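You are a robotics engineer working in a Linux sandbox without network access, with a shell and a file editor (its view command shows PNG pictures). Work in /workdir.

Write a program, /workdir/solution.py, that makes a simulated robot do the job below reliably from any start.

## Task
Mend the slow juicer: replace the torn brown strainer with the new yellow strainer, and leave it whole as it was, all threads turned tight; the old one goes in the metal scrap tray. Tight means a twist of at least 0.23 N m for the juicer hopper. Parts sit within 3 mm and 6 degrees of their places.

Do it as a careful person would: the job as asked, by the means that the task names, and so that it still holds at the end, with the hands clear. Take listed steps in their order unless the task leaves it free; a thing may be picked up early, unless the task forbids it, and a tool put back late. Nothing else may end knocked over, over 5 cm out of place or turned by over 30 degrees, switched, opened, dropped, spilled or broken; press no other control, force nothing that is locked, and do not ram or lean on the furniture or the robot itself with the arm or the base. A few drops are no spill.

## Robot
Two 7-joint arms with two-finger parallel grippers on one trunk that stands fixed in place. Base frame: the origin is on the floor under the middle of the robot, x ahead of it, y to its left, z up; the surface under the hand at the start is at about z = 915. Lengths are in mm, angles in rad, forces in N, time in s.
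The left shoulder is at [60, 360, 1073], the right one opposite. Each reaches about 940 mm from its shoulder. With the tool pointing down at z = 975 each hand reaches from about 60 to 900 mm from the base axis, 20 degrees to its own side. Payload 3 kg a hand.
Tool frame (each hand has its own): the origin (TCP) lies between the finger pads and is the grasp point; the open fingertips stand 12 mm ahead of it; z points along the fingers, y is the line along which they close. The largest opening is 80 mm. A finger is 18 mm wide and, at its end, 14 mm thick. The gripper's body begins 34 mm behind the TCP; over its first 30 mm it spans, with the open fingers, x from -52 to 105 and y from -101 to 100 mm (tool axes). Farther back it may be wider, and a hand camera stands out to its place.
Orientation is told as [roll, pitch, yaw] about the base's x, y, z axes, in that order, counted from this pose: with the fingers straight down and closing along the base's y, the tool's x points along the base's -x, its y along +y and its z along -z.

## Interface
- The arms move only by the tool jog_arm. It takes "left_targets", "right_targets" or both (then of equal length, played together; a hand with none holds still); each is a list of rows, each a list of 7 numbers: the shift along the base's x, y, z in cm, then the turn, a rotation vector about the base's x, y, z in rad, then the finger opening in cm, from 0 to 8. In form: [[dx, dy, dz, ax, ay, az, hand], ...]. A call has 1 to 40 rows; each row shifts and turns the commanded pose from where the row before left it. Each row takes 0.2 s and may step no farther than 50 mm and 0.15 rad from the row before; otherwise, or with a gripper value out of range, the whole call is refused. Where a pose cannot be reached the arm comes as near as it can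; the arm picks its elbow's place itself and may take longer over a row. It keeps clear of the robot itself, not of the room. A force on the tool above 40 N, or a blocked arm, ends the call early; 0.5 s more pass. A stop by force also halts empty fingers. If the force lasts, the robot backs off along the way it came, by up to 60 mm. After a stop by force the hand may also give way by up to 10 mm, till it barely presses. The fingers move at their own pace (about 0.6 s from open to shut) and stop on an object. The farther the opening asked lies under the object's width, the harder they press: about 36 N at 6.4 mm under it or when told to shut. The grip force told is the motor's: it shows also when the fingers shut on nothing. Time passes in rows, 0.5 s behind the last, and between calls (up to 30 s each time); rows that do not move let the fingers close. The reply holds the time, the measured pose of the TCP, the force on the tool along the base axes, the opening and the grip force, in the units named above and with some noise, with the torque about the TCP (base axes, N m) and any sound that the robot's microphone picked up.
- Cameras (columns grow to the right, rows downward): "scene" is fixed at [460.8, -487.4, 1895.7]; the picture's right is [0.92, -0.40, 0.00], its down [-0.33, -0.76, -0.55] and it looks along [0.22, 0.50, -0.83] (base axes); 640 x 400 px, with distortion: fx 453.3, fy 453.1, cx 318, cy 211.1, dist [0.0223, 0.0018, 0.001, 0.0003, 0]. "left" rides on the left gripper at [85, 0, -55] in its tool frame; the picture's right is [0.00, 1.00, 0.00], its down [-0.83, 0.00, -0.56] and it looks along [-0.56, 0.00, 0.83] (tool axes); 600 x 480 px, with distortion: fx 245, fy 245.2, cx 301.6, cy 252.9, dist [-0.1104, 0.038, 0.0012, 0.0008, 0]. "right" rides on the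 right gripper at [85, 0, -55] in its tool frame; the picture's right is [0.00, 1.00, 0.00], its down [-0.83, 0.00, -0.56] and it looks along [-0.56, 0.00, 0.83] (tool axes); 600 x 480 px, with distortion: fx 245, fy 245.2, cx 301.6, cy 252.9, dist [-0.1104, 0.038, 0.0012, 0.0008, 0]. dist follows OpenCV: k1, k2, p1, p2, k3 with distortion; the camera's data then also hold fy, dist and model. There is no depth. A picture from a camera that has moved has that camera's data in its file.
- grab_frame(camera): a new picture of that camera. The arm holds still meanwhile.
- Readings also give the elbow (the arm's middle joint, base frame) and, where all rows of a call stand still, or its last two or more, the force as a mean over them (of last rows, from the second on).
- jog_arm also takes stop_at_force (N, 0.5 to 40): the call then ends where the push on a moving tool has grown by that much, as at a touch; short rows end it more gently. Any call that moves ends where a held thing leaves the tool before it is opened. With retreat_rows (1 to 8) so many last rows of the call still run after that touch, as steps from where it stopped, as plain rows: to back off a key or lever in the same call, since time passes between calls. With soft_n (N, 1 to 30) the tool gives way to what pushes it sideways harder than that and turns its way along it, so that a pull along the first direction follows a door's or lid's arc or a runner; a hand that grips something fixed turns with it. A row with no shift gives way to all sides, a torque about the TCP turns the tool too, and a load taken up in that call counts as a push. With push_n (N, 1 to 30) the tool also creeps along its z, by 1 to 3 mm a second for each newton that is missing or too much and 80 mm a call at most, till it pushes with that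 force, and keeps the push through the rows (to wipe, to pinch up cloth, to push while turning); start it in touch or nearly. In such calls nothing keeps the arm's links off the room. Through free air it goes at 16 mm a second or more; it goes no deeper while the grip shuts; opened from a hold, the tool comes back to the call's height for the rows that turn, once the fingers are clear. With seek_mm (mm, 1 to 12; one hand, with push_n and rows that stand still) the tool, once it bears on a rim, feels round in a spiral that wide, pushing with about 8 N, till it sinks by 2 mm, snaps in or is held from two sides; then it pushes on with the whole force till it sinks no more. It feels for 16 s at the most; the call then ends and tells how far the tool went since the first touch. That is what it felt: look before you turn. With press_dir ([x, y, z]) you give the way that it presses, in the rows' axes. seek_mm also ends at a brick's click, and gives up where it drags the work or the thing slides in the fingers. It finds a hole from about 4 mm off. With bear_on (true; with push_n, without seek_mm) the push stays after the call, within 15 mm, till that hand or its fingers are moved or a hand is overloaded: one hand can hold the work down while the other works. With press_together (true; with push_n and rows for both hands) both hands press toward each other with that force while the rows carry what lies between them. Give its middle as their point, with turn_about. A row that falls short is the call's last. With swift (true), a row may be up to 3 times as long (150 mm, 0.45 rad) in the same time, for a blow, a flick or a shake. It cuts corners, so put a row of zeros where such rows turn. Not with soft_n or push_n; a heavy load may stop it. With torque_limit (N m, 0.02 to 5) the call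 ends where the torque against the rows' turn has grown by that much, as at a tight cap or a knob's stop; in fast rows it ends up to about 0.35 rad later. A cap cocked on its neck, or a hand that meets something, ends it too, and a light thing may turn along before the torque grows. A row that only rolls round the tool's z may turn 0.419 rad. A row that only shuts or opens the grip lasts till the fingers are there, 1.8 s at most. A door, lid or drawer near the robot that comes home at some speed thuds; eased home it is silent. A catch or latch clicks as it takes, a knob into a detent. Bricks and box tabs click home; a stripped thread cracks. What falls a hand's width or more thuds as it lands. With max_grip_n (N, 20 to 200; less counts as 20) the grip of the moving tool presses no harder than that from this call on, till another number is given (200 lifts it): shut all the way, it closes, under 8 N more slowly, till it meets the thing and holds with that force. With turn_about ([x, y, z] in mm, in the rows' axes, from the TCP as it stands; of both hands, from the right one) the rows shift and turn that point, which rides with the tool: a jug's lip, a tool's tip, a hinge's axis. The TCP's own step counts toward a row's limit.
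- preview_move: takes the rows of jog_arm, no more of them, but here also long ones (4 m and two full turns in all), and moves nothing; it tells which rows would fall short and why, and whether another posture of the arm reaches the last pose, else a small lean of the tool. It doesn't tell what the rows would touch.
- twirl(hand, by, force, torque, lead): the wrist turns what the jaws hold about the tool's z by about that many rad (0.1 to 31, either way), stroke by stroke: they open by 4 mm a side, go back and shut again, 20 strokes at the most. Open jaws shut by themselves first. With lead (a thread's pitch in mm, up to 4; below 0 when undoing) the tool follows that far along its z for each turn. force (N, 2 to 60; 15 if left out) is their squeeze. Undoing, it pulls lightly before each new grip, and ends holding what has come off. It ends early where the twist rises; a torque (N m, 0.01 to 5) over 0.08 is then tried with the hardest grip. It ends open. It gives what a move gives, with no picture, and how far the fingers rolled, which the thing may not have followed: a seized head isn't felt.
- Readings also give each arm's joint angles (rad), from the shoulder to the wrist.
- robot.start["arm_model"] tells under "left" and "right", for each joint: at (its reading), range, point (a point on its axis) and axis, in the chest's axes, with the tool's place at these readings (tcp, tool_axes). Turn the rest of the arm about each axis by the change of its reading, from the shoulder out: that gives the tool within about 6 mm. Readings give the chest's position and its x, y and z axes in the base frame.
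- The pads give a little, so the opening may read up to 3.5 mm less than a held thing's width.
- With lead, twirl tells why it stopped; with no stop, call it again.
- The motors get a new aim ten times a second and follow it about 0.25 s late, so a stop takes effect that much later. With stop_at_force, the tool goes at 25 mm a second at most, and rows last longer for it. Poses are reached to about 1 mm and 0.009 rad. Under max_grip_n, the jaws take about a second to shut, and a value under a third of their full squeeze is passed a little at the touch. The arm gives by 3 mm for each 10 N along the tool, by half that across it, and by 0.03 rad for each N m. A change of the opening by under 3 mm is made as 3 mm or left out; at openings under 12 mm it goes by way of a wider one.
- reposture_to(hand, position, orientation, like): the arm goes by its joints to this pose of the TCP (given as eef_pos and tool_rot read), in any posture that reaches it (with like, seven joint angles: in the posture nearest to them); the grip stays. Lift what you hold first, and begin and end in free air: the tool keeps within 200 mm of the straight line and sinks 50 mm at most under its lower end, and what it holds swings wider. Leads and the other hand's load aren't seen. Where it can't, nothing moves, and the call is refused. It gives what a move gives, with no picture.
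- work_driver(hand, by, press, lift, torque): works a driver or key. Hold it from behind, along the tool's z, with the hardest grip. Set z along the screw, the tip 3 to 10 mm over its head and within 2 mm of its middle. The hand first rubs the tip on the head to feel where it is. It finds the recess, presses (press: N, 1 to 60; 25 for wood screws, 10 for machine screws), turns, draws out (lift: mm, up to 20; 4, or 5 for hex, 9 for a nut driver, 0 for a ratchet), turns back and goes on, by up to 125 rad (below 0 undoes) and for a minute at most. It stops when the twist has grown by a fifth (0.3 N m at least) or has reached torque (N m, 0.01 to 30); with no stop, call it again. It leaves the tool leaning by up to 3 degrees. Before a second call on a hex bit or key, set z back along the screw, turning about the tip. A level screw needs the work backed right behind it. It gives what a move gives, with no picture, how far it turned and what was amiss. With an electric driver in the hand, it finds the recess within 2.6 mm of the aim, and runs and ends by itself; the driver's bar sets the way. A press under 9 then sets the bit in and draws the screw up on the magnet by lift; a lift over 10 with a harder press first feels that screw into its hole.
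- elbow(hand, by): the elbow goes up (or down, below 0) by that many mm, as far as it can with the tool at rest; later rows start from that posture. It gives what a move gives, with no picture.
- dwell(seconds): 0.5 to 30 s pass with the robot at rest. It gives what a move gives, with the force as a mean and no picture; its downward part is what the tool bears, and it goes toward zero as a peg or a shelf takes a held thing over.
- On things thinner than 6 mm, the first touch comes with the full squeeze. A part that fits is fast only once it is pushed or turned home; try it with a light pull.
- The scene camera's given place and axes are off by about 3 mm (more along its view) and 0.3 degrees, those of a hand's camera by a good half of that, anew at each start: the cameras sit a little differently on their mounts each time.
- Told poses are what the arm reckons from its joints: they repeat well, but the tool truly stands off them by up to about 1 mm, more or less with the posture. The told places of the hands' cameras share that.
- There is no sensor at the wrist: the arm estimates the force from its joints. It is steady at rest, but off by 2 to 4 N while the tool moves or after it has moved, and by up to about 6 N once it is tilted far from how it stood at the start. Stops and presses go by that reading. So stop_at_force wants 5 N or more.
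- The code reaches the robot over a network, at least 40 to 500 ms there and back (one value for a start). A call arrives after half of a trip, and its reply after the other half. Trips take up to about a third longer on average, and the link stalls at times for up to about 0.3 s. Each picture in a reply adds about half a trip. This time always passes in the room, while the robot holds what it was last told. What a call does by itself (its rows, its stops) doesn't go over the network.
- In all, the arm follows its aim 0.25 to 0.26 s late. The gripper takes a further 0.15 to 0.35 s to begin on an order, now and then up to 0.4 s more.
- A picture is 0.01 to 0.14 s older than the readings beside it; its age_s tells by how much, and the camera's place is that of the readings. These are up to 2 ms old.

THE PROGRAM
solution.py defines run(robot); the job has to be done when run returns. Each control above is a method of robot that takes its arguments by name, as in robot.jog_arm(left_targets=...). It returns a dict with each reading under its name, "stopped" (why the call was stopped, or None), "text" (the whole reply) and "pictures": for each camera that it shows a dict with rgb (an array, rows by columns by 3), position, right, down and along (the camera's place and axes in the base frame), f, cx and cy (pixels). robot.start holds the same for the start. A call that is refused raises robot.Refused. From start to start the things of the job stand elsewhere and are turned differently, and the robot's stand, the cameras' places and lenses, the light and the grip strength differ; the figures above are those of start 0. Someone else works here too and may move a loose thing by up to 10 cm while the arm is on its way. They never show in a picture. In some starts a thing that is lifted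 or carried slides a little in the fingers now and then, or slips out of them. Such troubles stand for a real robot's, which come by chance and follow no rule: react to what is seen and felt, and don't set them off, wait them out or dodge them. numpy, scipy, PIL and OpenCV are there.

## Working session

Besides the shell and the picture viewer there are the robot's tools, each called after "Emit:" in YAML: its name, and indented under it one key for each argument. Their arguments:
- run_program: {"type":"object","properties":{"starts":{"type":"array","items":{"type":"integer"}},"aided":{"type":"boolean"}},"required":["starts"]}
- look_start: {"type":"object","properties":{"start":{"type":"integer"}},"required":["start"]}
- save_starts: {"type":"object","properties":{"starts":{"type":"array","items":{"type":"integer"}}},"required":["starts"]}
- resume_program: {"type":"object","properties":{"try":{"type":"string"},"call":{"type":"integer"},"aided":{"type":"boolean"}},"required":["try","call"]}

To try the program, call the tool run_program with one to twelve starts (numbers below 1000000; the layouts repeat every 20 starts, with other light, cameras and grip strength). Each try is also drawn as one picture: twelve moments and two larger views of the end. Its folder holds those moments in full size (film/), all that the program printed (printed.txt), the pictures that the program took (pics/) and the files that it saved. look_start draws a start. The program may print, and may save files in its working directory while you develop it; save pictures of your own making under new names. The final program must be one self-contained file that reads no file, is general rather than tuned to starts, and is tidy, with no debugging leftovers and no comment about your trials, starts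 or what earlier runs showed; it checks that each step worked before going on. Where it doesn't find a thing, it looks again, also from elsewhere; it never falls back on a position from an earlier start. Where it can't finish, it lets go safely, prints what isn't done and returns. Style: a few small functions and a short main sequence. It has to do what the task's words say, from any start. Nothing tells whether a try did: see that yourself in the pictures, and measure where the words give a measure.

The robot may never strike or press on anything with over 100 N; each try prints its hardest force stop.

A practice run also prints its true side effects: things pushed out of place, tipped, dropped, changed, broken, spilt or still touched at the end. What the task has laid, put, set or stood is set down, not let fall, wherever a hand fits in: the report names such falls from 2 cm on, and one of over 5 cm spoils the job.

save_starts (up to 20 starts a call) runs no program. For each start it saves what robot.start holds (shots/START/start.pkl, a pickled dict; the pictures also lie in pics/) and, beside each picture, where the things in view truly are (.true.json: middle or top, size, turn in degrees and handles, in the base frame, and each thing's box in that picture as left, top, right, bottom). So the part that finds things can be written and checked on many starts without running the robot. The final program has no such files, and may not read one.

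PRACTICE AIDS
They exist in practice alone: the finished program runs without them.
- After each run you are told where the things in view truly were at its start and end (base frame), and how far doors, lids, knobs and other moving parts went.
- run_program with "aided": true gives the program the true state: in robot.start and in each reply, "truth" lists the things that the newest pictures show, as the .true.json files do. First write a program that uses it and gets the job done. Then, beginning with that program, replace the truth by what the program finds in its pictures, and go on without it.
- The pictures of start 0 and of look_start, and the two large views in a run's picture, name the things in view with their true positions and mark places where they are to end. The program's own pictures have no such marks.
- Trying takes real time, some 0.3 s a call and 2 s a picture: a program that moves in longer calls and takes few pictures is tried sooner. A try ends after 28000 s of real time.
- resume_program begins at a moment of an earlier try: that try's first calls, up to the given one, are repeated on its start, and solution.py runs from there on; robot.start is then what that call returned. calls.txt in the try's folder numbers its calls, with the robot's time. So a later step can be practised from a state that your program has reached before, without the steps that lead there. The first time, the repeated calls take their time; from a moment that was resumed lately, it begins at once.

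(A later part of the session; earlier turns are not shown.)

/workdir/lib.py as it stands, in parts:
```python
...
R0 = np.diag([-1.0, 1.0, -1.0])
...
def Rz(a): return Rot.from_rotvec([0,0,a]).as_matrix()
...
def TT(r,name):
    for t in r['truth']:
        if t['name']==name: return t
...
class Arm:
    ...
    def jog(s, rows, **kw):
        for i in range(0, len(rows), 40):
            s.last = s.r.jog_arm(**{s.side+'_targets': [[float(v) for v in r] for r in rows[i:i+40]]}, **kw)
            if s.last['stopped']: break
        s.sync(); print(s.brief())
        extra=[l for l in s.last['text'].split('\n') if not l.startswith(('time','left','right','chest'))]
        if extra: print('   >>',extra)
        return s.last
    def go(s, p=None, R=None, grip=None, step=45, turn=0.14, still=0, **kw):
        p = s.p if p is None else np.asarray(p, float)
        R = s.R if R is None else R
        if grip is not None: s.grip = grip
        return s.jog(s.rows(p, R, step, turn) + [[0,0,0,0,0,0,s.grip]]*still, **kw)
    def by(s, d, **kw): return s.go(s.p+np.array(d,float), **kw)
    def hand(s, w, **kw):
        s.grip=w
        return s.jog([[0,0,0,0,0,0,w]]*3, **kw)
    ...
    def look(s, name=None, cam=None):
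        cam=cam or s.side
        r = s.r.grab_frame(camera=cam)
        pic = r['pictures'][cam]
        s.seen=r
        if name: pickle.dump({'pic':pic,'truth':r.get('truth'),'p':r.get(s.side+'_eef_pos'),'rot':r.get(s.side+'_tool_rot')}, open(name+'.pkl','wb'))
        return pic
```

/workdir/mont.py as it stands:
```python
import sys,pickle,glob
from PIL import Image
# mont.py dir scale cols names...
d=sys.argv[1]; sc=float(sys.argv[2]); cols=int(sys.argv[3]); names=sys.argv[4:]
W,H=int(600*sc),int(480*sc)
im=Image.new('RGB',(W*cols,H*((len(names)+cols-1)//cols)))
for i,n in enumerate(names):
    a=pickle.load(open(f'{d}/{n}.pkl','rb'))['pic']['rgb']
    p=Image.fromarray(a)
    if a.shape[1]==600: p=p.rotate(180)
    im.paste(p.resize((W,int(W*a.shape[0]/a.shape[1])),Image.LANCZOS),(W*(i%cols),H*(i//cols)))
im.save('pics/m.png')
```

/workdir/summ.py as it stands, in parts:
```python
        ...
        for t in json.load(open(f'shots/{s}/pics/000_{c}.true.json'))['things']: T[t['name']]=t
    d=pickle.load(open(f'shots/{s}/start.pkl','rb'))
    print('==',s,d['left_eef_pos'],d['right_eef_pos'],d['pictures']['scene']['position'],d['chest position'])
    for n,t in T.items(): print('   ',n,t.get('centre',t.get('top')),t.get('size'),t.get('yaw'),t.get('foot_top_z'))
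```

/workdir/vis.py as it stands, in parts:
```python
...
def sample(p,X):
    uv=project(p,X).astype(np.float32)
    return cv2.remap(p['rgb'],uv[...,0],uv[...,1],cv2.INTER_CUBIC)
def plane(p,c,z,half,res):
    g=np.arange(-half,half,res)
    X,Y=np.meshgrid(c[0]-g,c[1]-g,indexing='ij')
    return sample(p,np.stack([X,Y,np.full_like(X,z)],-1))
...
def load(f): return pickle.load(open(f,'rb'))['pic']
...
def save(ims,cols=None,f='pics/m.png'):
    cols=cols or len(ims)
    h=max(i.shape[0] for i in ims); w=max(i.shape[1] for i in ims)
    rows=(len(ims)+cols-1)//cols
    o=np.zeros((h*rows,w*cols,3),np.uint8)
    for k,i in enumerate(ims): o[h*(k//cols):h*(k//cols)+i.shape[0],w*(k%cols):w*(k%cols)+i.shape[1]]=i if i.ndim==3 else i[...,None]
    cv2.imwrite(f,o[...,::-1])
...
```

Emit:
resume_program:
  try: "runs/006_start0"
  call: 81
  aided: true

```text
start 0: the program ran to its end; ended at 139 s after 25 calls; force stops 0; side effects: juicer torn is still touched; picture: runs/007_start0/film.png
truly, at the start (base frame, mm): slow juicer middle [605.0, 88.0, 1017.0], turned -73.0 degrees; new yellow strainer middle [564.0, 348.0, 960.0], turned -91.0 degrees; juicer pusher middle [605.0, 89.0, 1180.0], turned -73.0 degrees; juicer hopper middle [605.0, 89.0, 1152.0], turned -73.0 degrees; torn brown strainer middle [605.0, 89.0, 1082.0], turned -73.0 degrees; scrap tray top [569.0, -218.0, 919.0], turned -122.0 degrees; small white board middle [564.0, 348.0, 919.0], turned -91.0 degrees; orange t-shirt middle [573.0, 569.0, 947.0], its own corners (two of the hem, then the upper outer ends) [[494.0, 565.0, 916.0], [566.0, 573.0, 916.0], [622.0, 471.0, 916.0], [518.0, 646.0, 916.0]], the middle of its top edge [657.0, 546.0, 920.0], 20% lying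 open
truly, at the end (base frame, mm): slow juicer middle [605.0, 88.0, 1017.0], turned -73.0 degrees; new yellow strainer middle [564.0, 348.0, 960.0], turned -91.0 degrees; juicer auger middle [781.0, 181.0, 951.0], turned -73.0 degrees; juicer pusher middle [734.0, 289.0, 955.0], turned -73.0 degrees; juicer hopper middle [790.0, 411.0, 957.0], turned 144.0 degrees; torn brown strainer middle [605.0, 289.0, 1181.0], turned -73.0 degrees; scrap tray top [569.0, -218.0, 919.0], turned -122.0 degrees; small white board middle [564.0, 348.0, 919.0], turned -91.0 degrees; metal scrap tray middle [569.0, -218.0, 929.0], turned -122.0 degrees; orange t-shirt middle [573.0, 569.0, 947.0], its own corners (two of the hem, then the upper outer ends) [[494.0, 565.0, 916.0], [566.0, 573.0, 916.0], [622.0, 471.0, 916.0], [518.0, 646.0, 916.0]], the middle of its top edge [657.0, 546.0, 920.0], 20% lying open
truly, parts that move: salad spinner lid turns from 0 (shut) to 100 (open) degrees: -0 at the start, -0 to -0 on the way, -0 at the end; salad spinner basket turns from 0 (shut) to 90 (open) degrees: 0 at the start, 0 to 0 on the way, 0 at the end; hand coffee mill crank turns from 0 (shut) to 360 (open) degrees: 0 at the start, 0 to 0 on the way, 0 at the end; salad spinner crank turns from 0 (shut) to 360 (open) degrees: -0 at the start, -0 to -0 on the way, -0 at the end
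l t=109.8 p=[605.1, 89.0, 1150.5] r=[0.0, 0.002, -0.004] F=[2.5, -1.2, 1.2] T=[0.13, 0.18, -0.09] w=45.2 g=0.0 j7=0.298 stop=None
l t=112.6 p=[605.3, 88.6, 1119.7] r=[0.0, 0.0, -0.004] F=[1.8, -1.2, 0.3] T=[0.35, 0.22, -0.04] w=45.2 g=0.0 j7=0.291 stop=None
l t=114.3 p=[605.2, 88.5, 1119.7] r=[0.0, 0.0, -0.004] F=[1.8, -1.3, 0.4] T=[0.36, 0.21, -0.03] w=54.3 g=0.1 j7=0.291 stop=None
l t=115.4 p=[605.2, 88.5, 1119.7] r=[0.0, 0.0, -0.004] F=[1.8, -1.2, 0.4] T=[0.35, 0.22, -0.03] w=58.3 g=0.0 j7=0.291 stop=None
l t=116.6 p=[605.2, 88.5, 1119.9] r=[0.0, 0.0, -0.004] F=[1.3, -0.9, 1.3] T=[0.34, 0.21, -0.03] w=61.8 g=0.0 j7=0.293 stop=None
    torn brown strainer ([605.0, 89.0, 1082.0], -73.0, 0, [1046.0, 1118.0])
l t=118.3 p=[605.2, 88.5, 1119.9] r=[0.0, 0.0, -0.004] F=[1.4, -1.0, 0.7] T=[0.32, 0.19, -0.04] w=62.9 g=0.0 j7=0.293 stop=None
    torn brown strainer ([605.0, 89.0, 1082.0], -73.0, 0, [1046.0, 1118.0])
l t=124.3 p=[605.2, 88.5, 1119.9] r=[0.0, 0.0, -0.004] F=[1.3, -1.0, 0.8] T=[0.3, 0.2, -0.04] w=65.7 g=0.1 j7=0.293 stop=None
    torn brown strainer ([605.0, 89.0, 1082.0], -73.0, 0, [1046.0, 1118.0])
l t=126.0 p=[605.1, 88.2, 1134.6] r=[0.0, 0.0, -0.004] F=[2.8, 1.0, 0.7] T=[0.13, 0.15, -0.16] w=65.7 g=0.1 j7=0.3 stop=None
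    torn brown strainer ([605.0, 89.0, 1097.0], -73.0, 0, [1061.0, 1133.0])
l t=129.1 p=[604.8, 89.1, 1219.2] r=[0.0, 0.0, -0.004] F=[1.2, 0.1, -2.2] T=[0.06, 0.19, 0.05] w=65.7 g=0.0 j7=0.304 stop=None
    torn brown strainer ([605.0, 90.0, 1181.0], -73.0, 0, [1145.0, 1217.0])
r t=130.9 p=[605.0, -20.8, 1165.3] r=[-0.002, -0.899, 1.573] F=[-2.6, 0.0, -1.2] T=[0.23, 0.13, -0.31] w=80.0 g=0.1 j7=-1.686 stop=None
    torn brown strainer ([605.0, 90.0, 1181.0], -73.0, 0, [1145.0, 1217.0])
l t=132.6 p=[604.8, 288.3, 1219.4] r=[-0.004, 0.0, -0.005] F=[1.0, -0.8, -0.9] T=[0.14, 0.3, 0.04] w=65.7 g=0.1 j7=0.199 stop=None
    torn brown strainer ([605.0, 289.0, 1181.0], -73.0, 0, [1145.0, 1217.0])
r t=134.5 p=[605.1, -11.1, 1199.7] r=[0.003, -0.403, 1.565] F=[-0.8, 0.4, -0.9] T=[0.15, 0.16, -0.07] w=80.0 g=0.3 j7=-1.182 stop=None
r t=136.9 p=[604.6, 94.8, 1166.9] r=[0.006, 0.186, 1.576] F=[-0.3, 1.1, 2.0] T=[-0.15, -0.1, -0.02] w=80.0 g=0.0 j7=-0.838 stop=None
r t=139.1 p=[605.5, 80.2, 1149.5] r=[-0.007, 0.005, 1.569] F=[0.2, -0.7, 1.1] T=[0.04, 0.03, 0.12] w=80.0 g=0.0 j7=-0.836 stop=None
    torn brown strainer ([605.0, 289.0, 1181.0], -73.0, 0, [1145.0, 1217.0])
```

```bash
cd /workdir; python3 mont.py runs/007_start0 1.5 2 f2 f3 f4 f5
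```

```text
(no output)
```

View /workdir/pics/m.png

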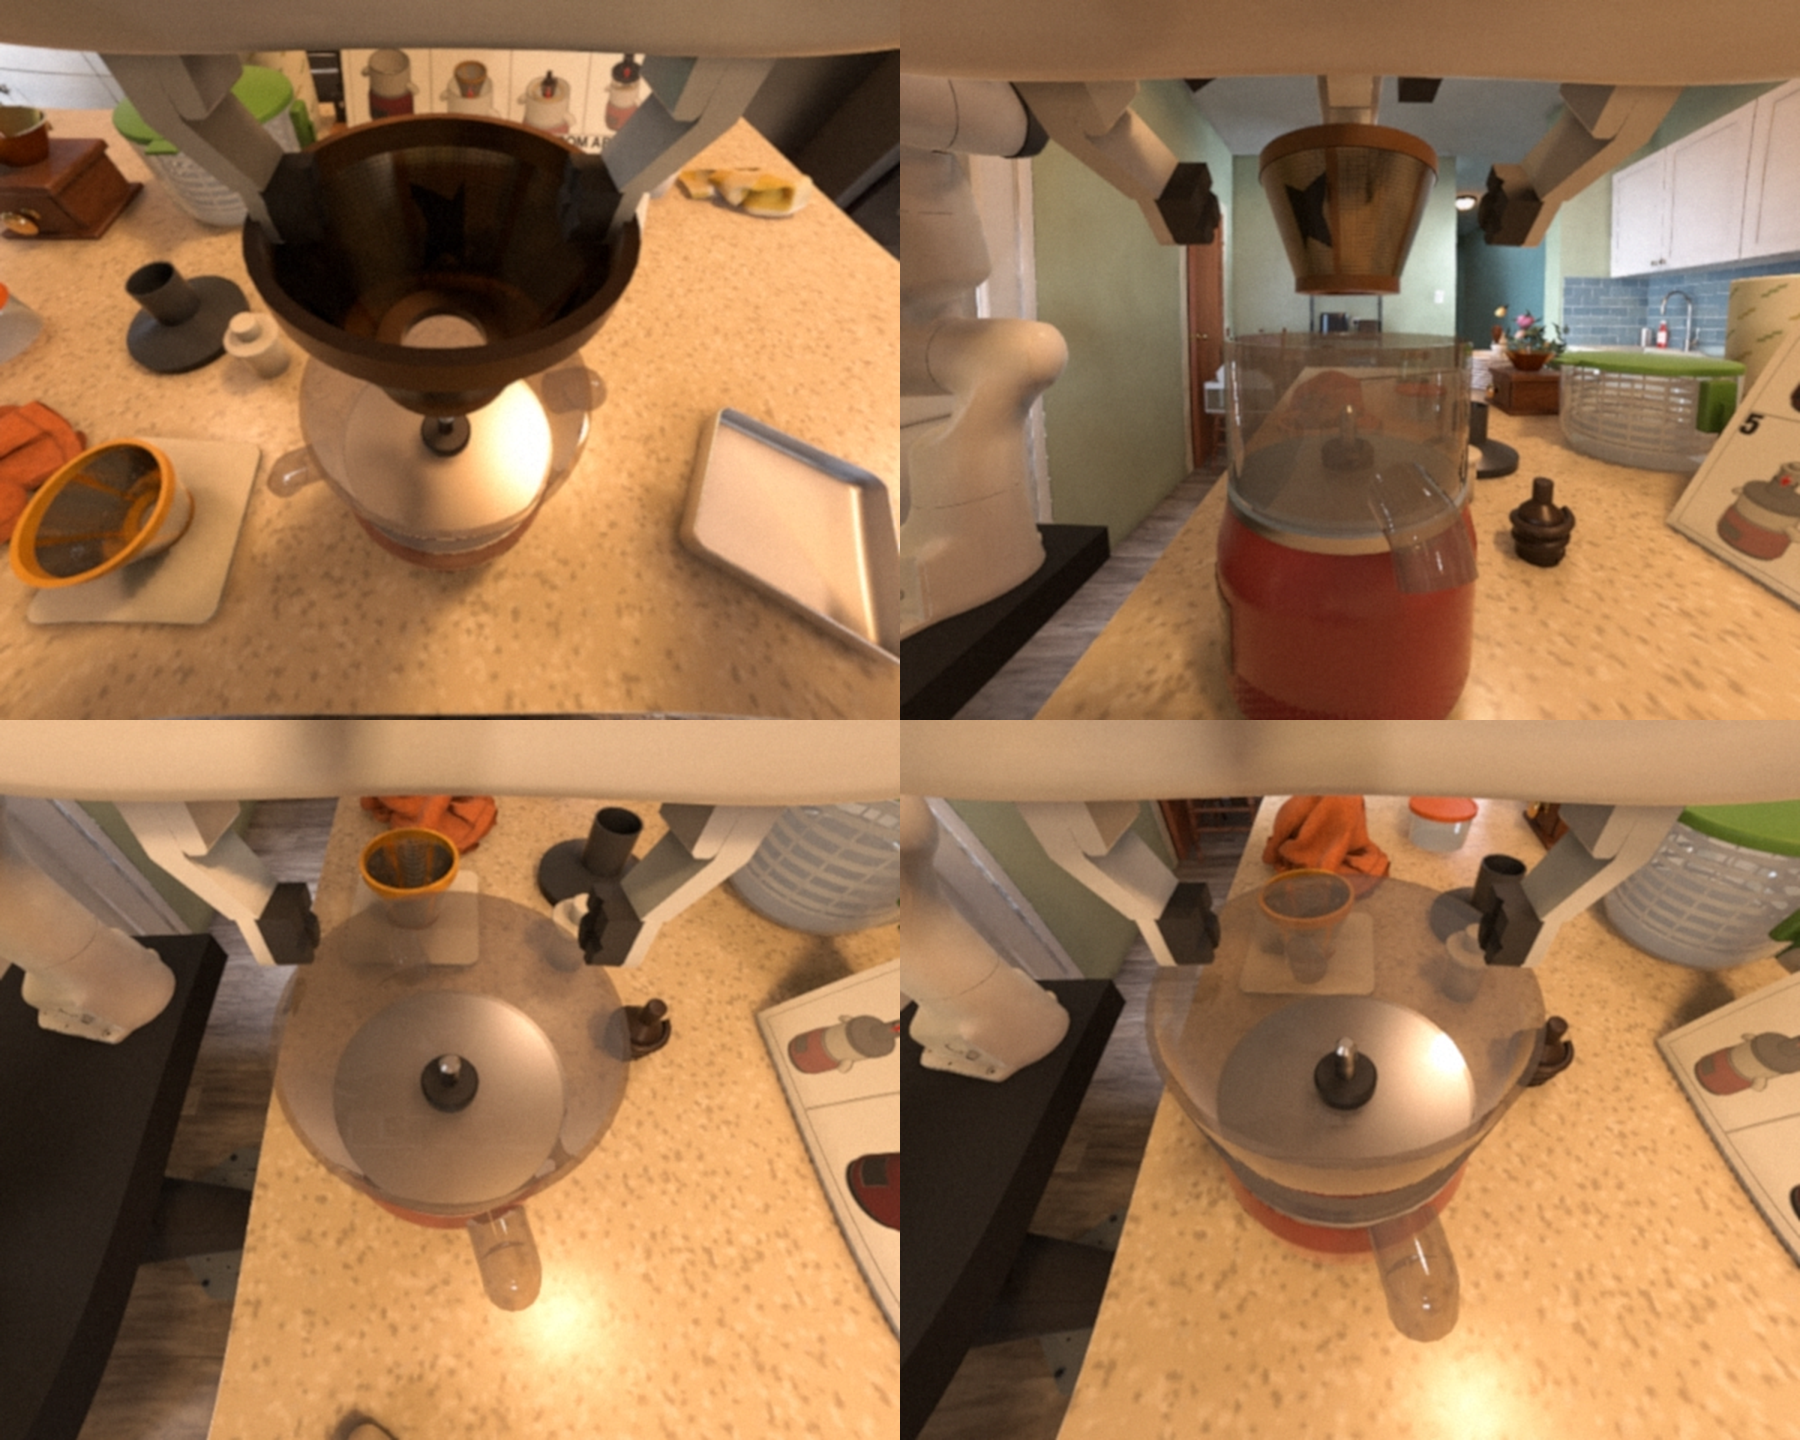

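```bash
cd /workdir; cat lib.py > solution.py; cat >> solution.py <<'E'
def st(r,n='torn brown strainer'):
    t=TT(r,n); print('   ',n,t and (t['centre'],t['yaw'],t['tilt'],t['foot_top_z']))
def run(robot):
    L, Rr = Arm(robot,'left'), Arm(robot,'right')
    L.grip=8
    c=np.array([605,89.])
    Rr.go([605,79,1200]); Rr.go([500,-380,1300],R0)
    L.go([540,-110,1215],R0); L.go([569,-215,1040],still=2)
    L.go([569,-215,1005]);L.by([0,0,-25],step=3,stop_at_force=6); L.hand(4.5); L.by([0,0,40])
    L.look('g0'); st(L.seen)
    L.go([540,-110,1215]); L.go([564,348,1215]); L.go([564,348,1030]); L.go([564,348,998],step=5,stop_at_force=8)
    L.hand(7.0); L.by([0,0,210]); L.look('g1'); st(L.seen,'new yellow strainer')
    L.go([*c,1208],still=2); L.go([*c,1140],step=10,stop_at_force=6); L.look(); st(L.seen,'new yellow strainer')
    L.go([*c,1112],step=2,stop_at_force=6); L.look('g2'); st(L.seen,'new yellow strainer')
    L.hand(4.5); L.go([*c,1200]); L.look('g3'); st(L.seen,'new yellow strainer')
    L.go([720,200,1160],grip=4); L.go([781,181,1140]); L.go([781,181,978]); L.hand(0,max_grip_n=30); L.go([781,181,1140]);L.go([720,200,1195]); L.go([*c,1200],still=2)
    L.go([*c,1160]); L.go([*c,1110],step=2,stop_at_force=6); L.look('g4'); st(L.seen,'juicer auger')
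    L.hand(4); L.go([*c,1200]); L.look('g5'); st(L.seen,'juicer auger')
    L.go([700,300,1160],grip=8); L.go([790,411,1100]); L.go([790,411,983]); L.hand(0,max_grip_n=40); L.go([790,411,1100]); L.go([640,380,1215]); L.go([*c,1215]);
    L.go([*c,1215],Rz(1.4)@R0,still=2); 
    L.go([*c,1170],step=2,stop_at_force=6); L.look('g6'); st(L.seen,'juicer hopper')
    for i in range(16):
        r=L.jog([[0,0,-0.007,0,0,-0.05,0]]*4+[[0,0,0,0,0,0,0]]*3)
        L.look(); st(L.seen,'juicer hopper'); st(L.seen,'slow juicer')
        if abs(r['left_ft_torque'][2])>0.6: break
E
```

```text
(no output)
```

Emit:
resume_program:
  try: "runs/007_start0"
  call: 106
  aided: true

```text
start 0: the program ran to its end; ended at 243 s after 69 calls; force stops 0; side effects: juicer hopper is still touched; picture: runs/008_start0/film.png
truly, at the start (base frame, mm): slow juicer middle [605.0, 88.0, 1017.0], turned -73.0 degrees; new yellow strainer middle [564.0, 348.0, 960.0], turned -91.0 degrees; juicer pusher middle [605.0, 89.0, 1180.0], turned -73.0 degrees; juicer hopper middle [605.0, 89.0, 1152.0], turned -73.0 degrees; torn brown strainer middle [605.0, 89.0, 1082.0], turned -73.0 degrees; scrap tray top [569.0, -218.0, 919.0], turned -122.0 degrees; small white board middle [564.0, 348.0, 919.0], turned -91.0 degrees; orange t-shirt middle [573.0, 569.0, 947.0], its own corners (two of the hem, then the upper outer ends) [[494.0, 565.0, 916.0], [566.0, 573.0, 916.0], [622.0, 471.0, 916.0], [518.0, 646.0, 916.0]], the middle of its top edge [657.0, 546.0, 920.0], 20% lying open
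truly, at the end (base frame, mm): slow juicer middle [604.0, 89.0, 1017.0], turned -99.0 degrees; new yellow strainer middle [605.0, 91.0, 1082.0], turned -117.0 degrees; juicer pusher middle [734.0, 289.0, 955.0], turned -73.0 degrees; juicer hopper middle [604.0, 90.0, 1152.0], turned 108.0 degrees; torn brown strainer middle [570.0, -214.0, 955.0], turned -73.0 degrees; scrap tray top [569.0, -218.0, 919.0], turned -122.0 degrees; small white board middle [564.0, 348.0, 919.0], turned -91.0 degrees; metal scrap tray middle [569.0, -218.0, 929.0], turned -122.0 degrees
truly, parts that move: salad spinner crank turns from 0 (shut) to 360 (open) degrees: -0 at the start, -0 to -0 on the way, -0 at the end; salad spinner lid turns from 0 (shut) to 100 (open) degrees: -0 at the start, -0 to -0 on the way, -0 at the end; salad spinner basket turns from 0 (shut) to 90 (open) degrees: 0 at the start, 0 to 0 on the way, 0 at the end; hand coffee mill crank turns from 0 (shut) to 360 (open) degrees: 0 at the start, 0 to 0 on the way, 0 at the end
 [1111.0, 1196.0])
    slow juicer ([605.0, 88.0, 1017.0], -73.0, 0, [915.0, 1120.0])
l t=226.0 p=[604.8, 88.3, 1179.2] r=[0.0, -0.006, 0.806] F=[0.7, 0.1, 2.1] T=[0.05, 0.04, 0.07] w=54.0 g=36.5 j7=1.047 stop=None
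    juicer hopper ([605.0, 89.0, 1154.0], -169.0, 0, [1111.0, 1196.0])
    slow juicer ([605.0, 88.0, 1017.0], -73.0, 0, [915.0, 1120.0])
l t=228.0 p=[604.7, 88.4, 1178.9] r=[0.0, -0.003, 0.605] F=[1.7, -0.8, 1.4] T=[0.4, 0.03, -0.09] w=54.0 g=35.9 j7=0.866 stop=None
    juicer hopper ([605.0, 89.0, 1153.0], 179.0, 0, [1111.0, 1196.0])
    slow juicer ([605.0, 88.0, 1017.0], -73.0, 0, [915.0, 1120.0])
l t=230.1 p=[604.7, 88.4, 1178.7] r=[0.0, -0.004, 0.407] F=[0.9, -0.6, 1.2] T=[0.24, 0.13, 0.06] w=54.0 g=35.7 j7=0.674 stop=None
    juicer hopper ([605.0, 89.0, 1153.0], 168.0, 0, [1111.0, 1196.0])
    slow juicer ([605.0, 88.0, 1017.0], -73.0, 0, [915.0, 1120.0])
l t=232.2 p=[604.5, 88.2, 1178.3] r=[0.0, -0.003, 0.206] F=[2.2, 0.3, 2.1] T=[0.0, 0.32, 0.05] w=54.0 g=35.6 j7=0.489 stop=None
    juicer hopper ([605.0, 89.0, 1153.0], 156.0, 0, [1110.0, 1195.0])
    slow juicer ([605.0, 88.0, 1017.0], -73.0, 0, [915.0, 1120.0])
l t=234.3 p=[604.5, 88.2, 1178.0] r=[0.0, -0.003, 0.008] F=[1.9, 0.4, 4.4] T=[0.0, 0.29, 0.34] w=54.0 g=36.0 j7=0.305 stop=None
    juicer hopper ([605.0, 89.0, 1153.0], 145.0, 0, [1110.0, 1195.0])
    slow juicer ([605.0, 88.0, 1017.0], -73.0, 0, [915.0, 1120.0])
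l t=236.3 p=[604.5, 88.3, 1177.8] r=[-0.002, -0.005, -0.176] F=[2.3, 0.5, 4.5] T=[0.11, 0.25, 0.51] w=54.0 g=36.4 j7=0.133 stop=None
    juicer hopper ([605.0, 89.0, 1152.0], 134.0, 0, [1110.0, 1195.0])
    slow juicer ([605.0, 88.0, 1017.0], -73.0, 0, [915.0, 1120.0])
l t=238.4 p=[604.4, 88.8, 1177.6] r=[-0.002, -0.005, -0.375] F=[2.9, -0.9, 4.1] T=[0.42, 0.3, 0.57] w=54.0 g=36.1 j7=-0.068 stop=None
    juicer hopper ([605.0, 90.0, 1152.0], 125.0, 0, [1110.0, 1195.0])
    slow juicer ([605.0, 88.0, 1017.0], -83.0, 0, [915.0, 1120.0])
l t=240.5 p=[604.3, 89.1, 1177.4] r=[-0.002, -0.003, -0.573] F=[0.2, -1.1, 4.4] T=[0.15, 0.14, 0.6] w=54.0 g=35.4 j7=-0.257 stop=None
    juicer hopper ([604.0, 90.0, 1152.0], 115.0, 0, [1110.0, 1195.0])
    slow juicer ([604.0, 89.0, 1017.0], -93.0, 0, [915.0, 1120.0])
l t=242.6 p=[604.3, 89.1, 1177.5] r=[-0.002, -0.005, -0.78] F=[1.9, -2.9, 6.1] T=[0.27, 0.29, 0.65] w=53.4 g=33.6 j7=-0.454 stop=None
    juicer hopper ([604.0, 90.0, 1152.0], 108.0, 0, [1110.0, 1195.0])
    slow juicer ([604.0, 89.0, 1017.0], -99.0, 0, [915.0, 1120.0])
```

```bash
cd /workdir; grep -v ">>" runs/008_start0/printed.txt | grep -v "slow juicer" | cut -c1-150 | sed -n '5,62p'; awk '{printf "%s:%s ", $1,$2}' runs/008_start0/calls.txt | cut -c 850-
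```

```text
l t=148.5 p=[569.2, -214.5, 1004.7] r=[0.002, 0.002, -0.002] F=[0.3, 0.7, 0.8] T=[-0.16, 0.02, -0.2] w=65.7 g=0.1 j7=0.632 stop=None
l t=150.5 p=[569.7, -215.1, 992.7] r=[0.002, 0.002, 0.0] F=[2.0, -1.6, 3.1] T=[0.21, 0.25, 0.08] w=65.7 g=0.0 j7=0.628 stop=stopped in row 7 (left han
l t=152.5 p=[569.6, -215.1, 992.6] r=[0.002, 0.002, 0.0] F=[2.0, -1.8, 2.3] T=[0.24, 0.27, 0.08] w=44.8 g=0.1 j7=0.628 stop=None
l t=153.2 p=[569.5, -215.4, 1032.0] r=[0.002, 0.0, -0.002] F=[0.9, 1.0, 1.5] T=[-0.03, 0.1, -0.01] w=44.8 g=0.1 j7=0.651 stop=None
    torn brown strainer ([570.0, -214.0, 955.0], -73.0, 0, [919.0, 991.0])
l t=154.9 p=[539.8, -109.1, 1215.7] r=[0.0, 0.0, -0.002] F=[0.8, -2.0, 1.3] T=[0.41, 0.21, -0.02] w=44.8 g=0.1 j7=0.581 stop=None
l t=157.7 p=[563.8, 348.4, 1214.1] r=[-0.002, 0.0, -0.001] F=[1.9, -2.0, 1.7] T=[0.28, 0.44, 0.1] w=44.8 g=0.1 j7=0.335 stop=None
l t=159.2 p=[563.9, 347.7, 1030.9] r=[0.003, 0.002, 0.0] F=[0.6, 0.4, 1.6] T=[0.0, 0.05, -0.03] w=44.8 g=0.0 j7=0.346 stop=None
l t=161.2 p=[564.3, 347.8, 997.4] r=[0.001, 0.0, 0.0] F=[2.5, -2.2, -0.1] T=[0.31, 0.36, 0.02] w=44.8 g=0.1 j7=0.325 stop=None
l t=167.2 p=[564.5, 347.9, 998.0] r=[0.001, 0.0, 0.0] F=[2.9, -2.3, 2.4] T=[0.31, 0.42, -0.01] w=63.5 g=0.0 j7=0.325 stop=None
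l t=168.7 p=[564.4, 348.4, 1207.1] r=[0.0, -0.002, 0.0] F=[0.3, -1.0, -1.1] T=[0.16, 0.05, 0.03] w=63.5 g=0.1 j7=0.339 stop=None
    new yellow strainer ([564.0, 349.0, 1169.0], -91.0, 0, [1133.0, 1205.0])
l t=171.0 p=[605.2, 88.2, 1208.2] r=[0.002, 0.0, -0.002] F=[2.1, -1.5, 1.6] T=[0.3, 0.25, -0.12] w=63.6 g=0.0 j7=0.279 stop=None
l t=174.3 p=[605.2, 89.1, 1140.7] r=[0.002, 0.0, 0.0] F=[2.8, -2.0, 0.5] T=[0.22, 0.24, 0.19] w=63.6 g=0.2 j7=0.265 stop=None
    new yellow strainer ([605.0, 90.0, 1103.0], -91.0, 0, [1067.0, 1139.0])
l t=177.7 p=[605.2, 88.9, 1119.8] r=[0.002, 0.0, 0.0] F=[1.9, 0.9, 1.6] T=[0.04, 0.19, 0.08] w=63.6 g=0.1 j7=0.26 stop=stopped in row 14 (left hand): 
    new yellow strainer ([605.0, 90.0, 1082.0], -91.0, 0, [1046.0, 1118.0])
l t=179.4 p=[605.4, 89.2, 1119.5] r=[0.002, -0.002, -0.002] F=[-0.5, -0.1, 1.4] T=[0.15, -0.02, 0.06] w=44.6 g=0.0 j7=0.26 stop=None
l t=180.3 p=[604.7, 89.3, 1200.2] r=[0.002, -0.002, 0.0] F=[1.3, -1.4, -0.7] T=[0.43, 0.1, 0.04] w=44.6 g=0.0 j7=0.29 stop=None
    new yellow strainer ([605.0, 90.0, 1082.0], -92.0, 0, [1046.0, 1118.0])
l t=181.8 p=[719.7, 200.0, 1160.0] r=[-0.001, 0.0, -0.004] F=[1.1, -1.6, 0.8] T=[0.07, 0.29, -0.17] w=39.7 g=0.0 j7=-0.019 stop=None
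l t=182.8 p=[779.9, 180.6, 1141.3] r=[0.002, -0.001, -0.002] F=[-0.3, 0.2, -0.5] T=[-0.02, -0.01, -0.09] w=39.7 g=0.2 j7=0.052 stop=None
l t=184.3 p=[781.9, 181.5, 976.9] r=[0.0, -0.001, 0.0] F=[2.7, 0.8, 0.0] T=[-0.02, 0.39, 0.0] w=39.7 g=0.1 j7=-0.051 stop=None
l t=186.5 p=[782.1, 181.5, 978.3] r=[0.0, -0.003, 0.0] F=[0.1, -0.2, 3.6] T=[0.07, 0.29, -0.03] w=17.3 g=29.5 j7=-0.051 stop=None
l t=187.8 p=[780.8, 181.3, 1137.8] r=[0.0, -0.001, -0.002] F=[1.9, 0.9, -1.2] T=[-0.01, 0.26, -0.06] w=17.3 g=29.1 j7=0.047 stop=None
l t=189.6 p=[721.0, 198.9, 1195.5] r=[0.0, -0.003, -0.002] F=[0.3, 0.3, 0.1] T=[0.17, 0.17, 0.03] w=17.3 g=29.0 j7=-0.005 stop=None
l t=191.5 p=[604.4, 89.0, 1200.4] r=[0.0, -0.003, -0.002] F=[1.4, -0.9, 0.0] T=[0.17, 0.21, -0.19] w=17.3 g=29.3 j7=0.284 stop=None
l t=192.2 p=[604.2, 89.2, 1159.9] r=[0.002, -0.005, -0.002] F=[0.6, 0.7, -0.3] T=[0.14, 0.08, 0.0] w=17.3 g=28.5 j7=0.286 stop=None
l t=197.2 p=[605.9, 88.6, 1120.1] r=[0.002, -0.005, -0.002] F=[2.3, -0.7, 2.1] T=[0.1, 0.14, 0.05] w=17.3 g=29.5 j7=0.262 stop=stopped in row 22 (left
    juicer auger ([604.0, 89.0, 1092.0], -74.0, 0, [1056.0, 1128.0])
l t=199.6 p=[604.8, 89.0, 1120.0] r=[0.002, -0.005, -0.002] F=[1.8, 0.6, 2.3] T=[0.04, 0.1, 0.02] w=40.3 g=0.0 j7=0.264 stop=None
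l t=200.6 p=[605.1, 89.3, 1199.5] r=[0.002, -0.005, -0.002] F=[1.3, -0.4, 0.4] T=[0.19, 0.15, -0.01] w=40.3 g=0.0 j7=0.291 stop=None
    juicer auger ([605.0, 89.0, 1092.0], -74.0, 0, [1056.0, 1128.0])
l t=202.4 p=[699.8, 299.5, 1160.3] r=[-0.002, -0.004, -0.004] F=[1.7, 0.7, -0.8] T=[0.06, 0.24, -0.08] w=80.0 g=0.1 j7=-0.157 stop=None
l t=203.8 p=[790.2, 411.7, 1100.0] r=[-0.002, -0.004, -0.004] F=[2.9, 0.0, 0.8] T=[-0.06, 0.37, -0.06] w=80.0 g=0.0 j7=-0.321 stop=None
l t=205.0 p=[790.0, 411.3, 983.6] r=[-0.002, -0.006, -0.002] F=[0.8, -0.3, 1.3] T=[-0.09, 0.05, -0.16] w=80.0 g=0.0 j7=-0.384 stop=None
l t=207.1 p=[790.1, 410.8, 982.6] r=[0.0, -0.002, -0.002] F=[1.7, -1.1, 2.0] T=[0.17, 0.16, -0.21] w=54.0 g=36.4 j7=-0.38 stop=None
l t=208.4 p=[789.6, 411.5, 1100.2] r=[0.002, 0.0, -0.002] F=[1.7, 0.0, 0.8] T=[0.21, 0.38, -0.08] w=54.0 g=36.3 j7=-0.325 stop=None
l t=210.1 p=[640.0, 379.9, 1214.1] r=[0.002, 0.0, -0.002] F=[2.3, -0.7, -2.4] T=[0.33, 0.15, -0.11] w=54.0 g=36.3 j7=-0.148 stop=None
l t=212.0 p=[605.8, 89.0, 1215.2] r=[0.003, 0.0, 0.0] F=[1.3, 0.3, -1.9] T=[-0.09, 0.03, -0.11] w=54.0 g=35.9 j7=0.293 stop=None
l t=215.2 p=[604.5, 88.6, 1215.5] r=[-0.002, -0.004, 1.403] F=[3.0, -0.3, -0.7] T=[0.11, 0.38, 0.07] w=54.0 g=36.1 j7=1.595 stop=None
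l t=219.8 p=[604.8, 88.1, 1180.0] r=[0.002, -0.005, 1.405] F=[-0.5, -2.0, 1.0] T=[0.32, 0.0, -0.12] w=54.0 g=36.0 j7=1.58 stop=stopped in row 20 (left
    juicer hopper ([605.0, 89.0, 1155.0], -135.0, 0, [1112.0, 1197.0])
l t=221.8 p=[604.8, 88.2, 1179.7] r=[0.001, -0.005, 1.204] F=[1.0, -1.6, 0.4] T=[0.12, 0.07, -0.07] w=54.0 g=34.9 j7=1.401 stop=None
    juicer hopper ([605.0, 89.0, 1154.0], -147.0, 0, [1112.0, 1197.0])
l t=223.9 p=[604.8, 88.2, 1179.5] r=[0.0, -0.005, 1.005] F=[-2.6, -0.9, 1.1] T=[0.2, -0.16, -0.02] w=54.0 g=35.9 j7=1.227 stop=None
    juicer hopper ([605.0, 89.0, 1154.0], -158.0, 0, [1111.0, 1196.0])
l t=226.0 p=[604.8, 88.3, 1179.2] r=[0.0, -0.006, 0.806] F=[0.7, 0.1, 2.1] T=[0.05, 0.04, 0.07] w=54.0 g=36.5 j7=1.047 stop=None
    juicer hopper ([605.0, 89.0, 1154.0], -169.0, 0, [1111.0, 1196.0])
l t=228.0 p=[604.7, 88.4, 1178.9] r=[0.0, -0.003, 0.605] F=[1.7, -0.8, 1.4] T=[0.4, 0.03, -0.09] w=54.0 g=35.9 j7=0.866 stop=None
    juicer hopper ([605.0, 89.0, 1153.0], 179.0, 0, [1111.0, 1196.0])
l t=230.1 p=[604.7, 88.4, 1178.7] r=[0.0, -0.004, 0.407] F=[0.9, -0.6, 1.2] T=[0.24, 0.13, 0.06] w=54.0 g=35.7 j7=0.674 stop=None
    juicer hopper ([605.0, 89.0, 1153.0], 168.0, 0, [1111.0, 1196.0])
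l t=232.2 p=[604.5, 88.2, 1178.3] r=[0.0, -0.003, 0.206] F=[2.2, 0.3, 2.1] T=[0.0, 0.32, 0.05] w=54.0 g=35.6 j7=0.489 stop=None
    juicer hopper ([605.0, 89.0, 1153.0], 156.0, 0, [1110.0, 1195.0])
l t=234.3 p=[604.5, 88.2, 1178.0] r=[0.0, -0.003, 0.008] F=[1.9, 0.4, 4.4] T=[0.0, 0.29, 0.34] w=54.0 g=36.0 j7=0.305 stop=None
    juicer hopper ([605.0, 89.0, 1153.0], 145.0, 0, [1110.0, 1195.0])
l t=236.3 p=[604.5, 88.3, 1177.8] r=[-0.002, -0.005, -0.176] F=[2.3, 0.5, 4.5] T=[0.11, 0.25, 0.51] w=54.0 g=36.4 j7=0.133 stop=None
1 105:139.2 106:139.3 107:140.3 108:143.3 109:145.7 110:147.6 111:148.5 112:150.5 113:152.5 114:153.2 115:153.3 116:154.9 117:157.7 118:159.2 119:161.2 120:167.2 121:168.7 122:168.8 123:171.0 124:174.3 125:174.3 126:177.7 127:177.8 128:179.4 129:180.3 130:180.4 131:181.8 132:182.8 133:184.3 134:186.5 135:187.8 136:189.6 137:191.5 138:192.2 139:197.2 140:197.3 141:199.6 142:200.6 143:200.6 144:202.4 145:203.8 146:205.0 147:207.1 148:208.4 149:210.1 150:212.0 151:215.2 152:219.8 153:219.8 154:221.8 155:221.9 156:223.9 157:224.0 158:226.0 159:226.0 160:228.0 161:228.1 162:230.1 163:230.2 164:232.2 165:232.2 166:234.3 167:234.3 168:236.3 169:236.4 170:238.4 171:238.5 172:240.5 173:240.6 174:242.6 175:242.6 
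```

```bash
cd /workdir; cat > maps.py <<'E'
from vis import *
import json
ims=[]
for s in range(20):
    d=pickle.load(open(f'shots/{s}/start.pkl','rb'))
    X,Y=np.meshgrid(np.arange(1050,300,-3.),np.arange(800,-650,-3.),indexing='ij')
    P=np.stack([X,Y,np.full_like(X,915)],-1)
    a=sample(d['pictures']['left'],P); b=sample(d['pictures']['right'],P)
    ym=(d['left_eef_pos'][1]+d['right_eef_pos'][1])/2
    im=np.where((Y>ym)[...,None],a,b).copy()
    for sy in (360,-360):
        for r in (710,780): cv2.circle(im,(int((800-sy)/3),int((1050-60)/3)),int(r/3),(0,255,0),1)
    cv2.putText(im,str(s),(5,20),0,0.7,(255,255,0),2)
    ims.append(im)
save(ims,4)
E
python3 maps.py
```

```text
(no output)
```

View /workdir/pics/m.png

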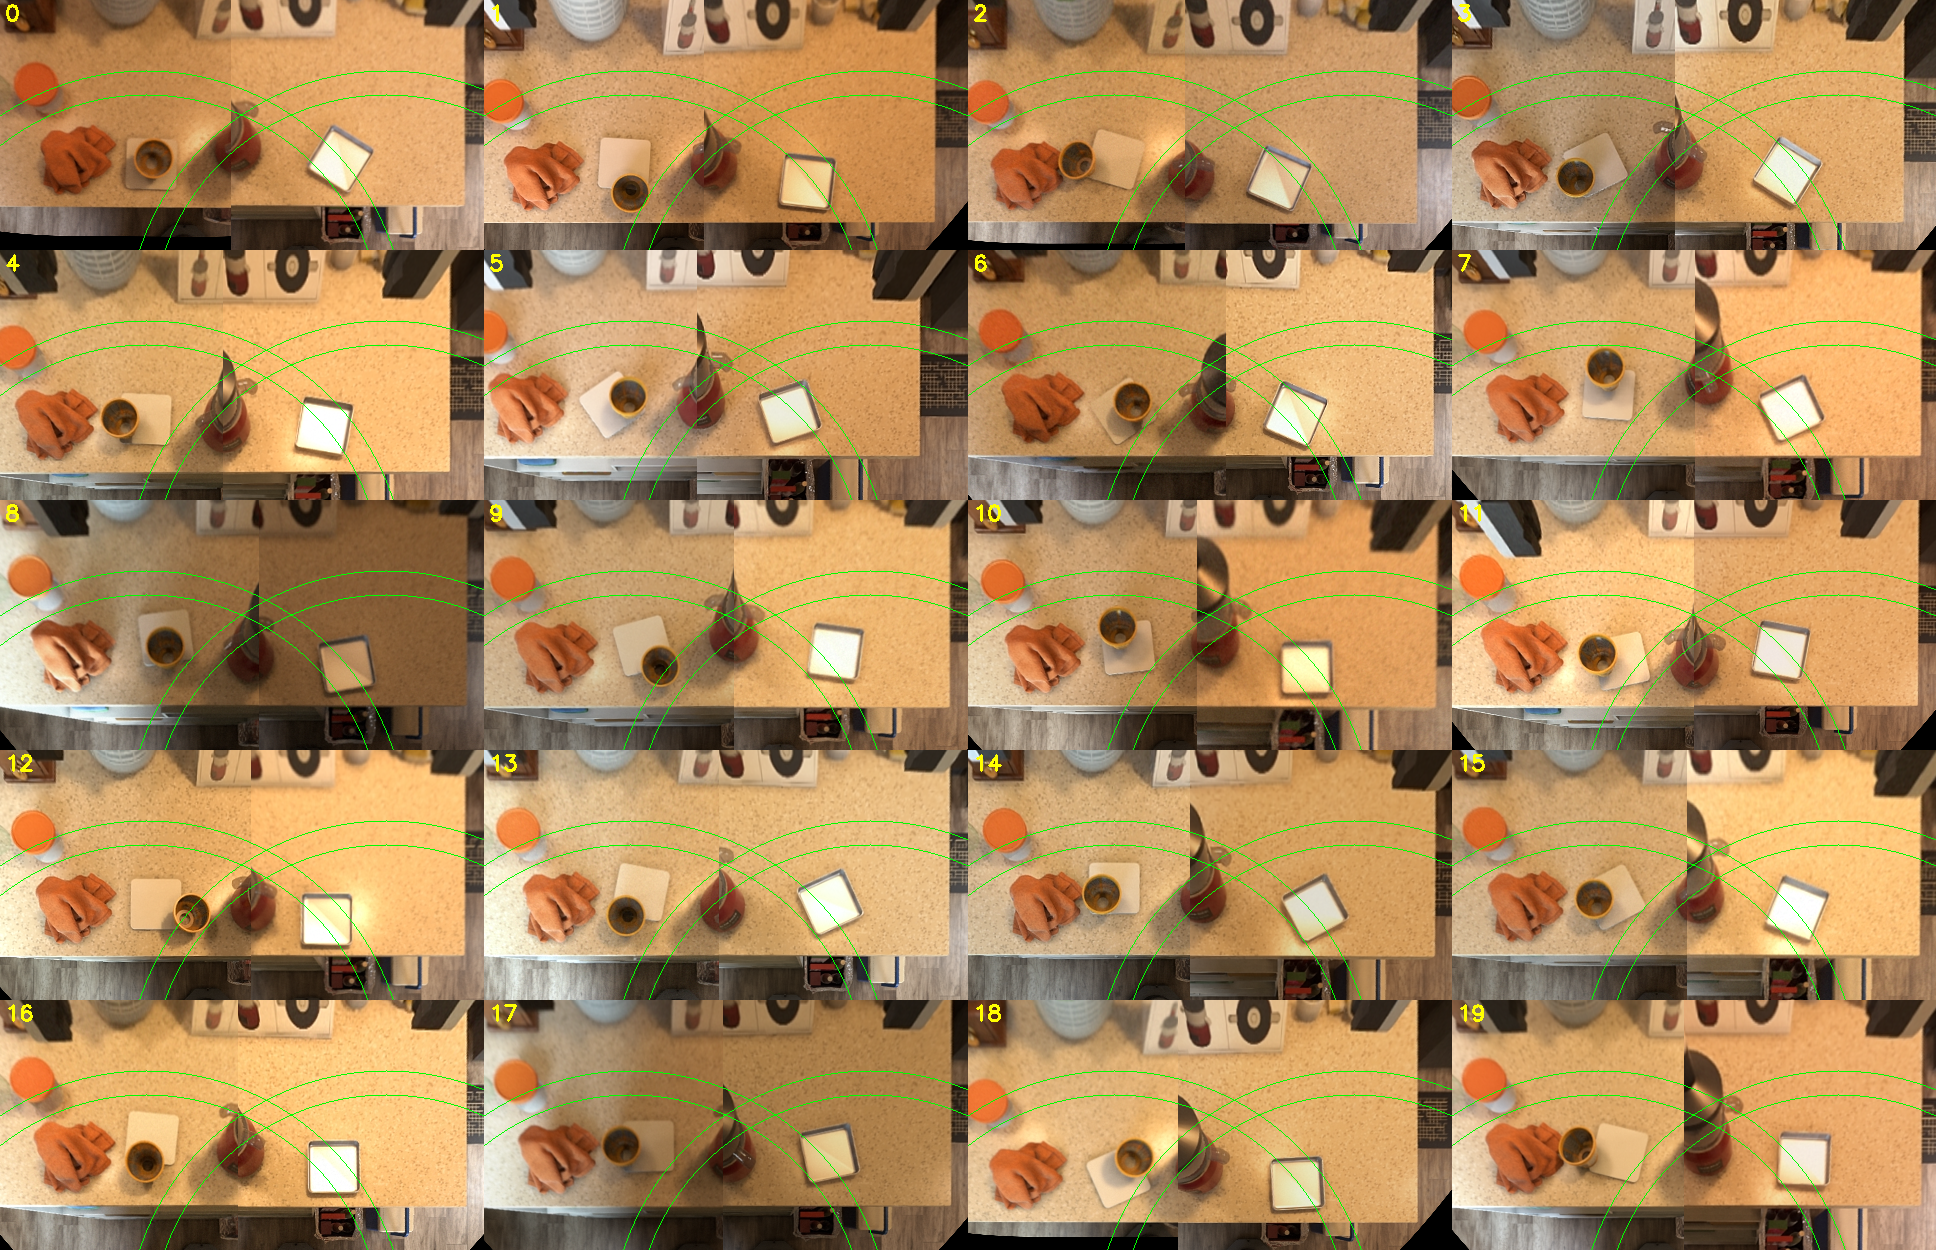

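```bash
cd /workdir; python3 -c "
import json
from vis import *
ims=[]
for s in range(20):
    for t in json.load(open(f'shots/{s}/pics/000_left.true.json'))['things']:
        if t['name'].startswith('new'):
            print(s,{k:v for k,v in t.items() if k not in('name','box','size')})
            d=pickle.load(open(f'shots/{s}/start.pkl','rb'))
            ims.append(plane(d['pictures']['left'],t['centre'],990,90,0.5))
save(ims,5)
"
```

```text
0 {'centre': [564.0, 348.0, 960.0], 'yaw': -91.0, 'tilt': 0, 'foot_top_z': [924.0, 996.0]}
1 {'centre': [474.0, 363.0, 958.0], 'yaw': -16.0, 'tilt': 17, 'foot_top_z': [906.0, 1010.0]}
2 {'centre': [553.0, 457.0, 958.0], 'yaw': -150.0, 'tilt': 17, 'foot_top_z': [903.0, 1013.0]}
3 {'centre': [491.0, 418.0, 960.0], 'yaw': -142.0, 'tilt': 0, 'foot_top_z': [924.0, 996.0]}
4 {'centre': [514.0, 419.0, 960.0], 'yaw': 93.0, 'tilt': 0, 'foot_top_z': [924.0, 996.0]}
5 {'centre': [576.0, 370.0, 960.0], 'yaw': 167.0, 'tilt': 0, 'foot_top_z': [924.0, 996.0]}
6 {'centre': [564.0, 298.0, 960.0], 'yaw': -22.0, 'tilt': 0, 'foot_top_z': [924.0, 996.0]}
7 {'centre': [658.0, 331.0, 960.0], 'yaw': 12.0, 'tilt': 0, 'foot_top_z': [924.0, 996.0]}
8 {'centre': [570.0, 297.0, 960.0], 'yaw': 123.0, 'tilt': 0, 'foot_top_z': [924.0, 996.0]}
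9 {'centre': [533.0, 268.0, 957.0], 'yaw': 161.0, 'tilt': 14, 'foot_top_z': [905.0, 1009.0]}
10 {'centre': [633.0, 348.0, 960.0], 'yaw': 28.0, 'tilt': 0, 'foot_top_z': [924.0, 996.0]}
11 {'centre': [552.0, 347.0, 960.0], 'yaw': 43.0, 'tilt': 0, 'foot_top_z': [924.0, 996.0]}
12 {'centre': [542.0, 243.0, 957.0], 'yaw': -180.0, 'tilt': 13, 'foot_top_z': [910.0, 1004.0]}
13 {'centre': [539.0, 371.0, 958.0], 'yaw': 137.0, 'tilt': 16, 'foot_top_z': [904.0, 1011.0]}
14 {'centre': [587.0, 399.0, 960.0], 'yaw': 153.0, 'tilt': 0, 'foot_top_z': [924.0, 996.0]}
15 {'centre': [571.0, 365.0, 960.0], 'yaw': 73.0, 'tilt': 0, 'foot_top_z': [924.0, 996.0]}
16 {'centre': [543.0, 356.0, 957.0], 'yaw': 111.0, 'tilt': 14, 'foot_top_z': [906.0, 1008.0]}
17 {'centre': [584.0, 374.0, 960.0], 'yaw': -96.0, 'tilt': 0, 'foot_top_z': [924.0, 996.0]}
18 {'centre': [563.0, 317.0, 960.0], 'yaw': 59.0, 'tilt': 0, 'foot_top_z': [924.0, 996.0]}
19 {'centre': [580.0, 401.0, 957.0], 'yaw': 53.0, 'tilt': 13, 'foot_top_z': [907.0, 1007.0]}
```

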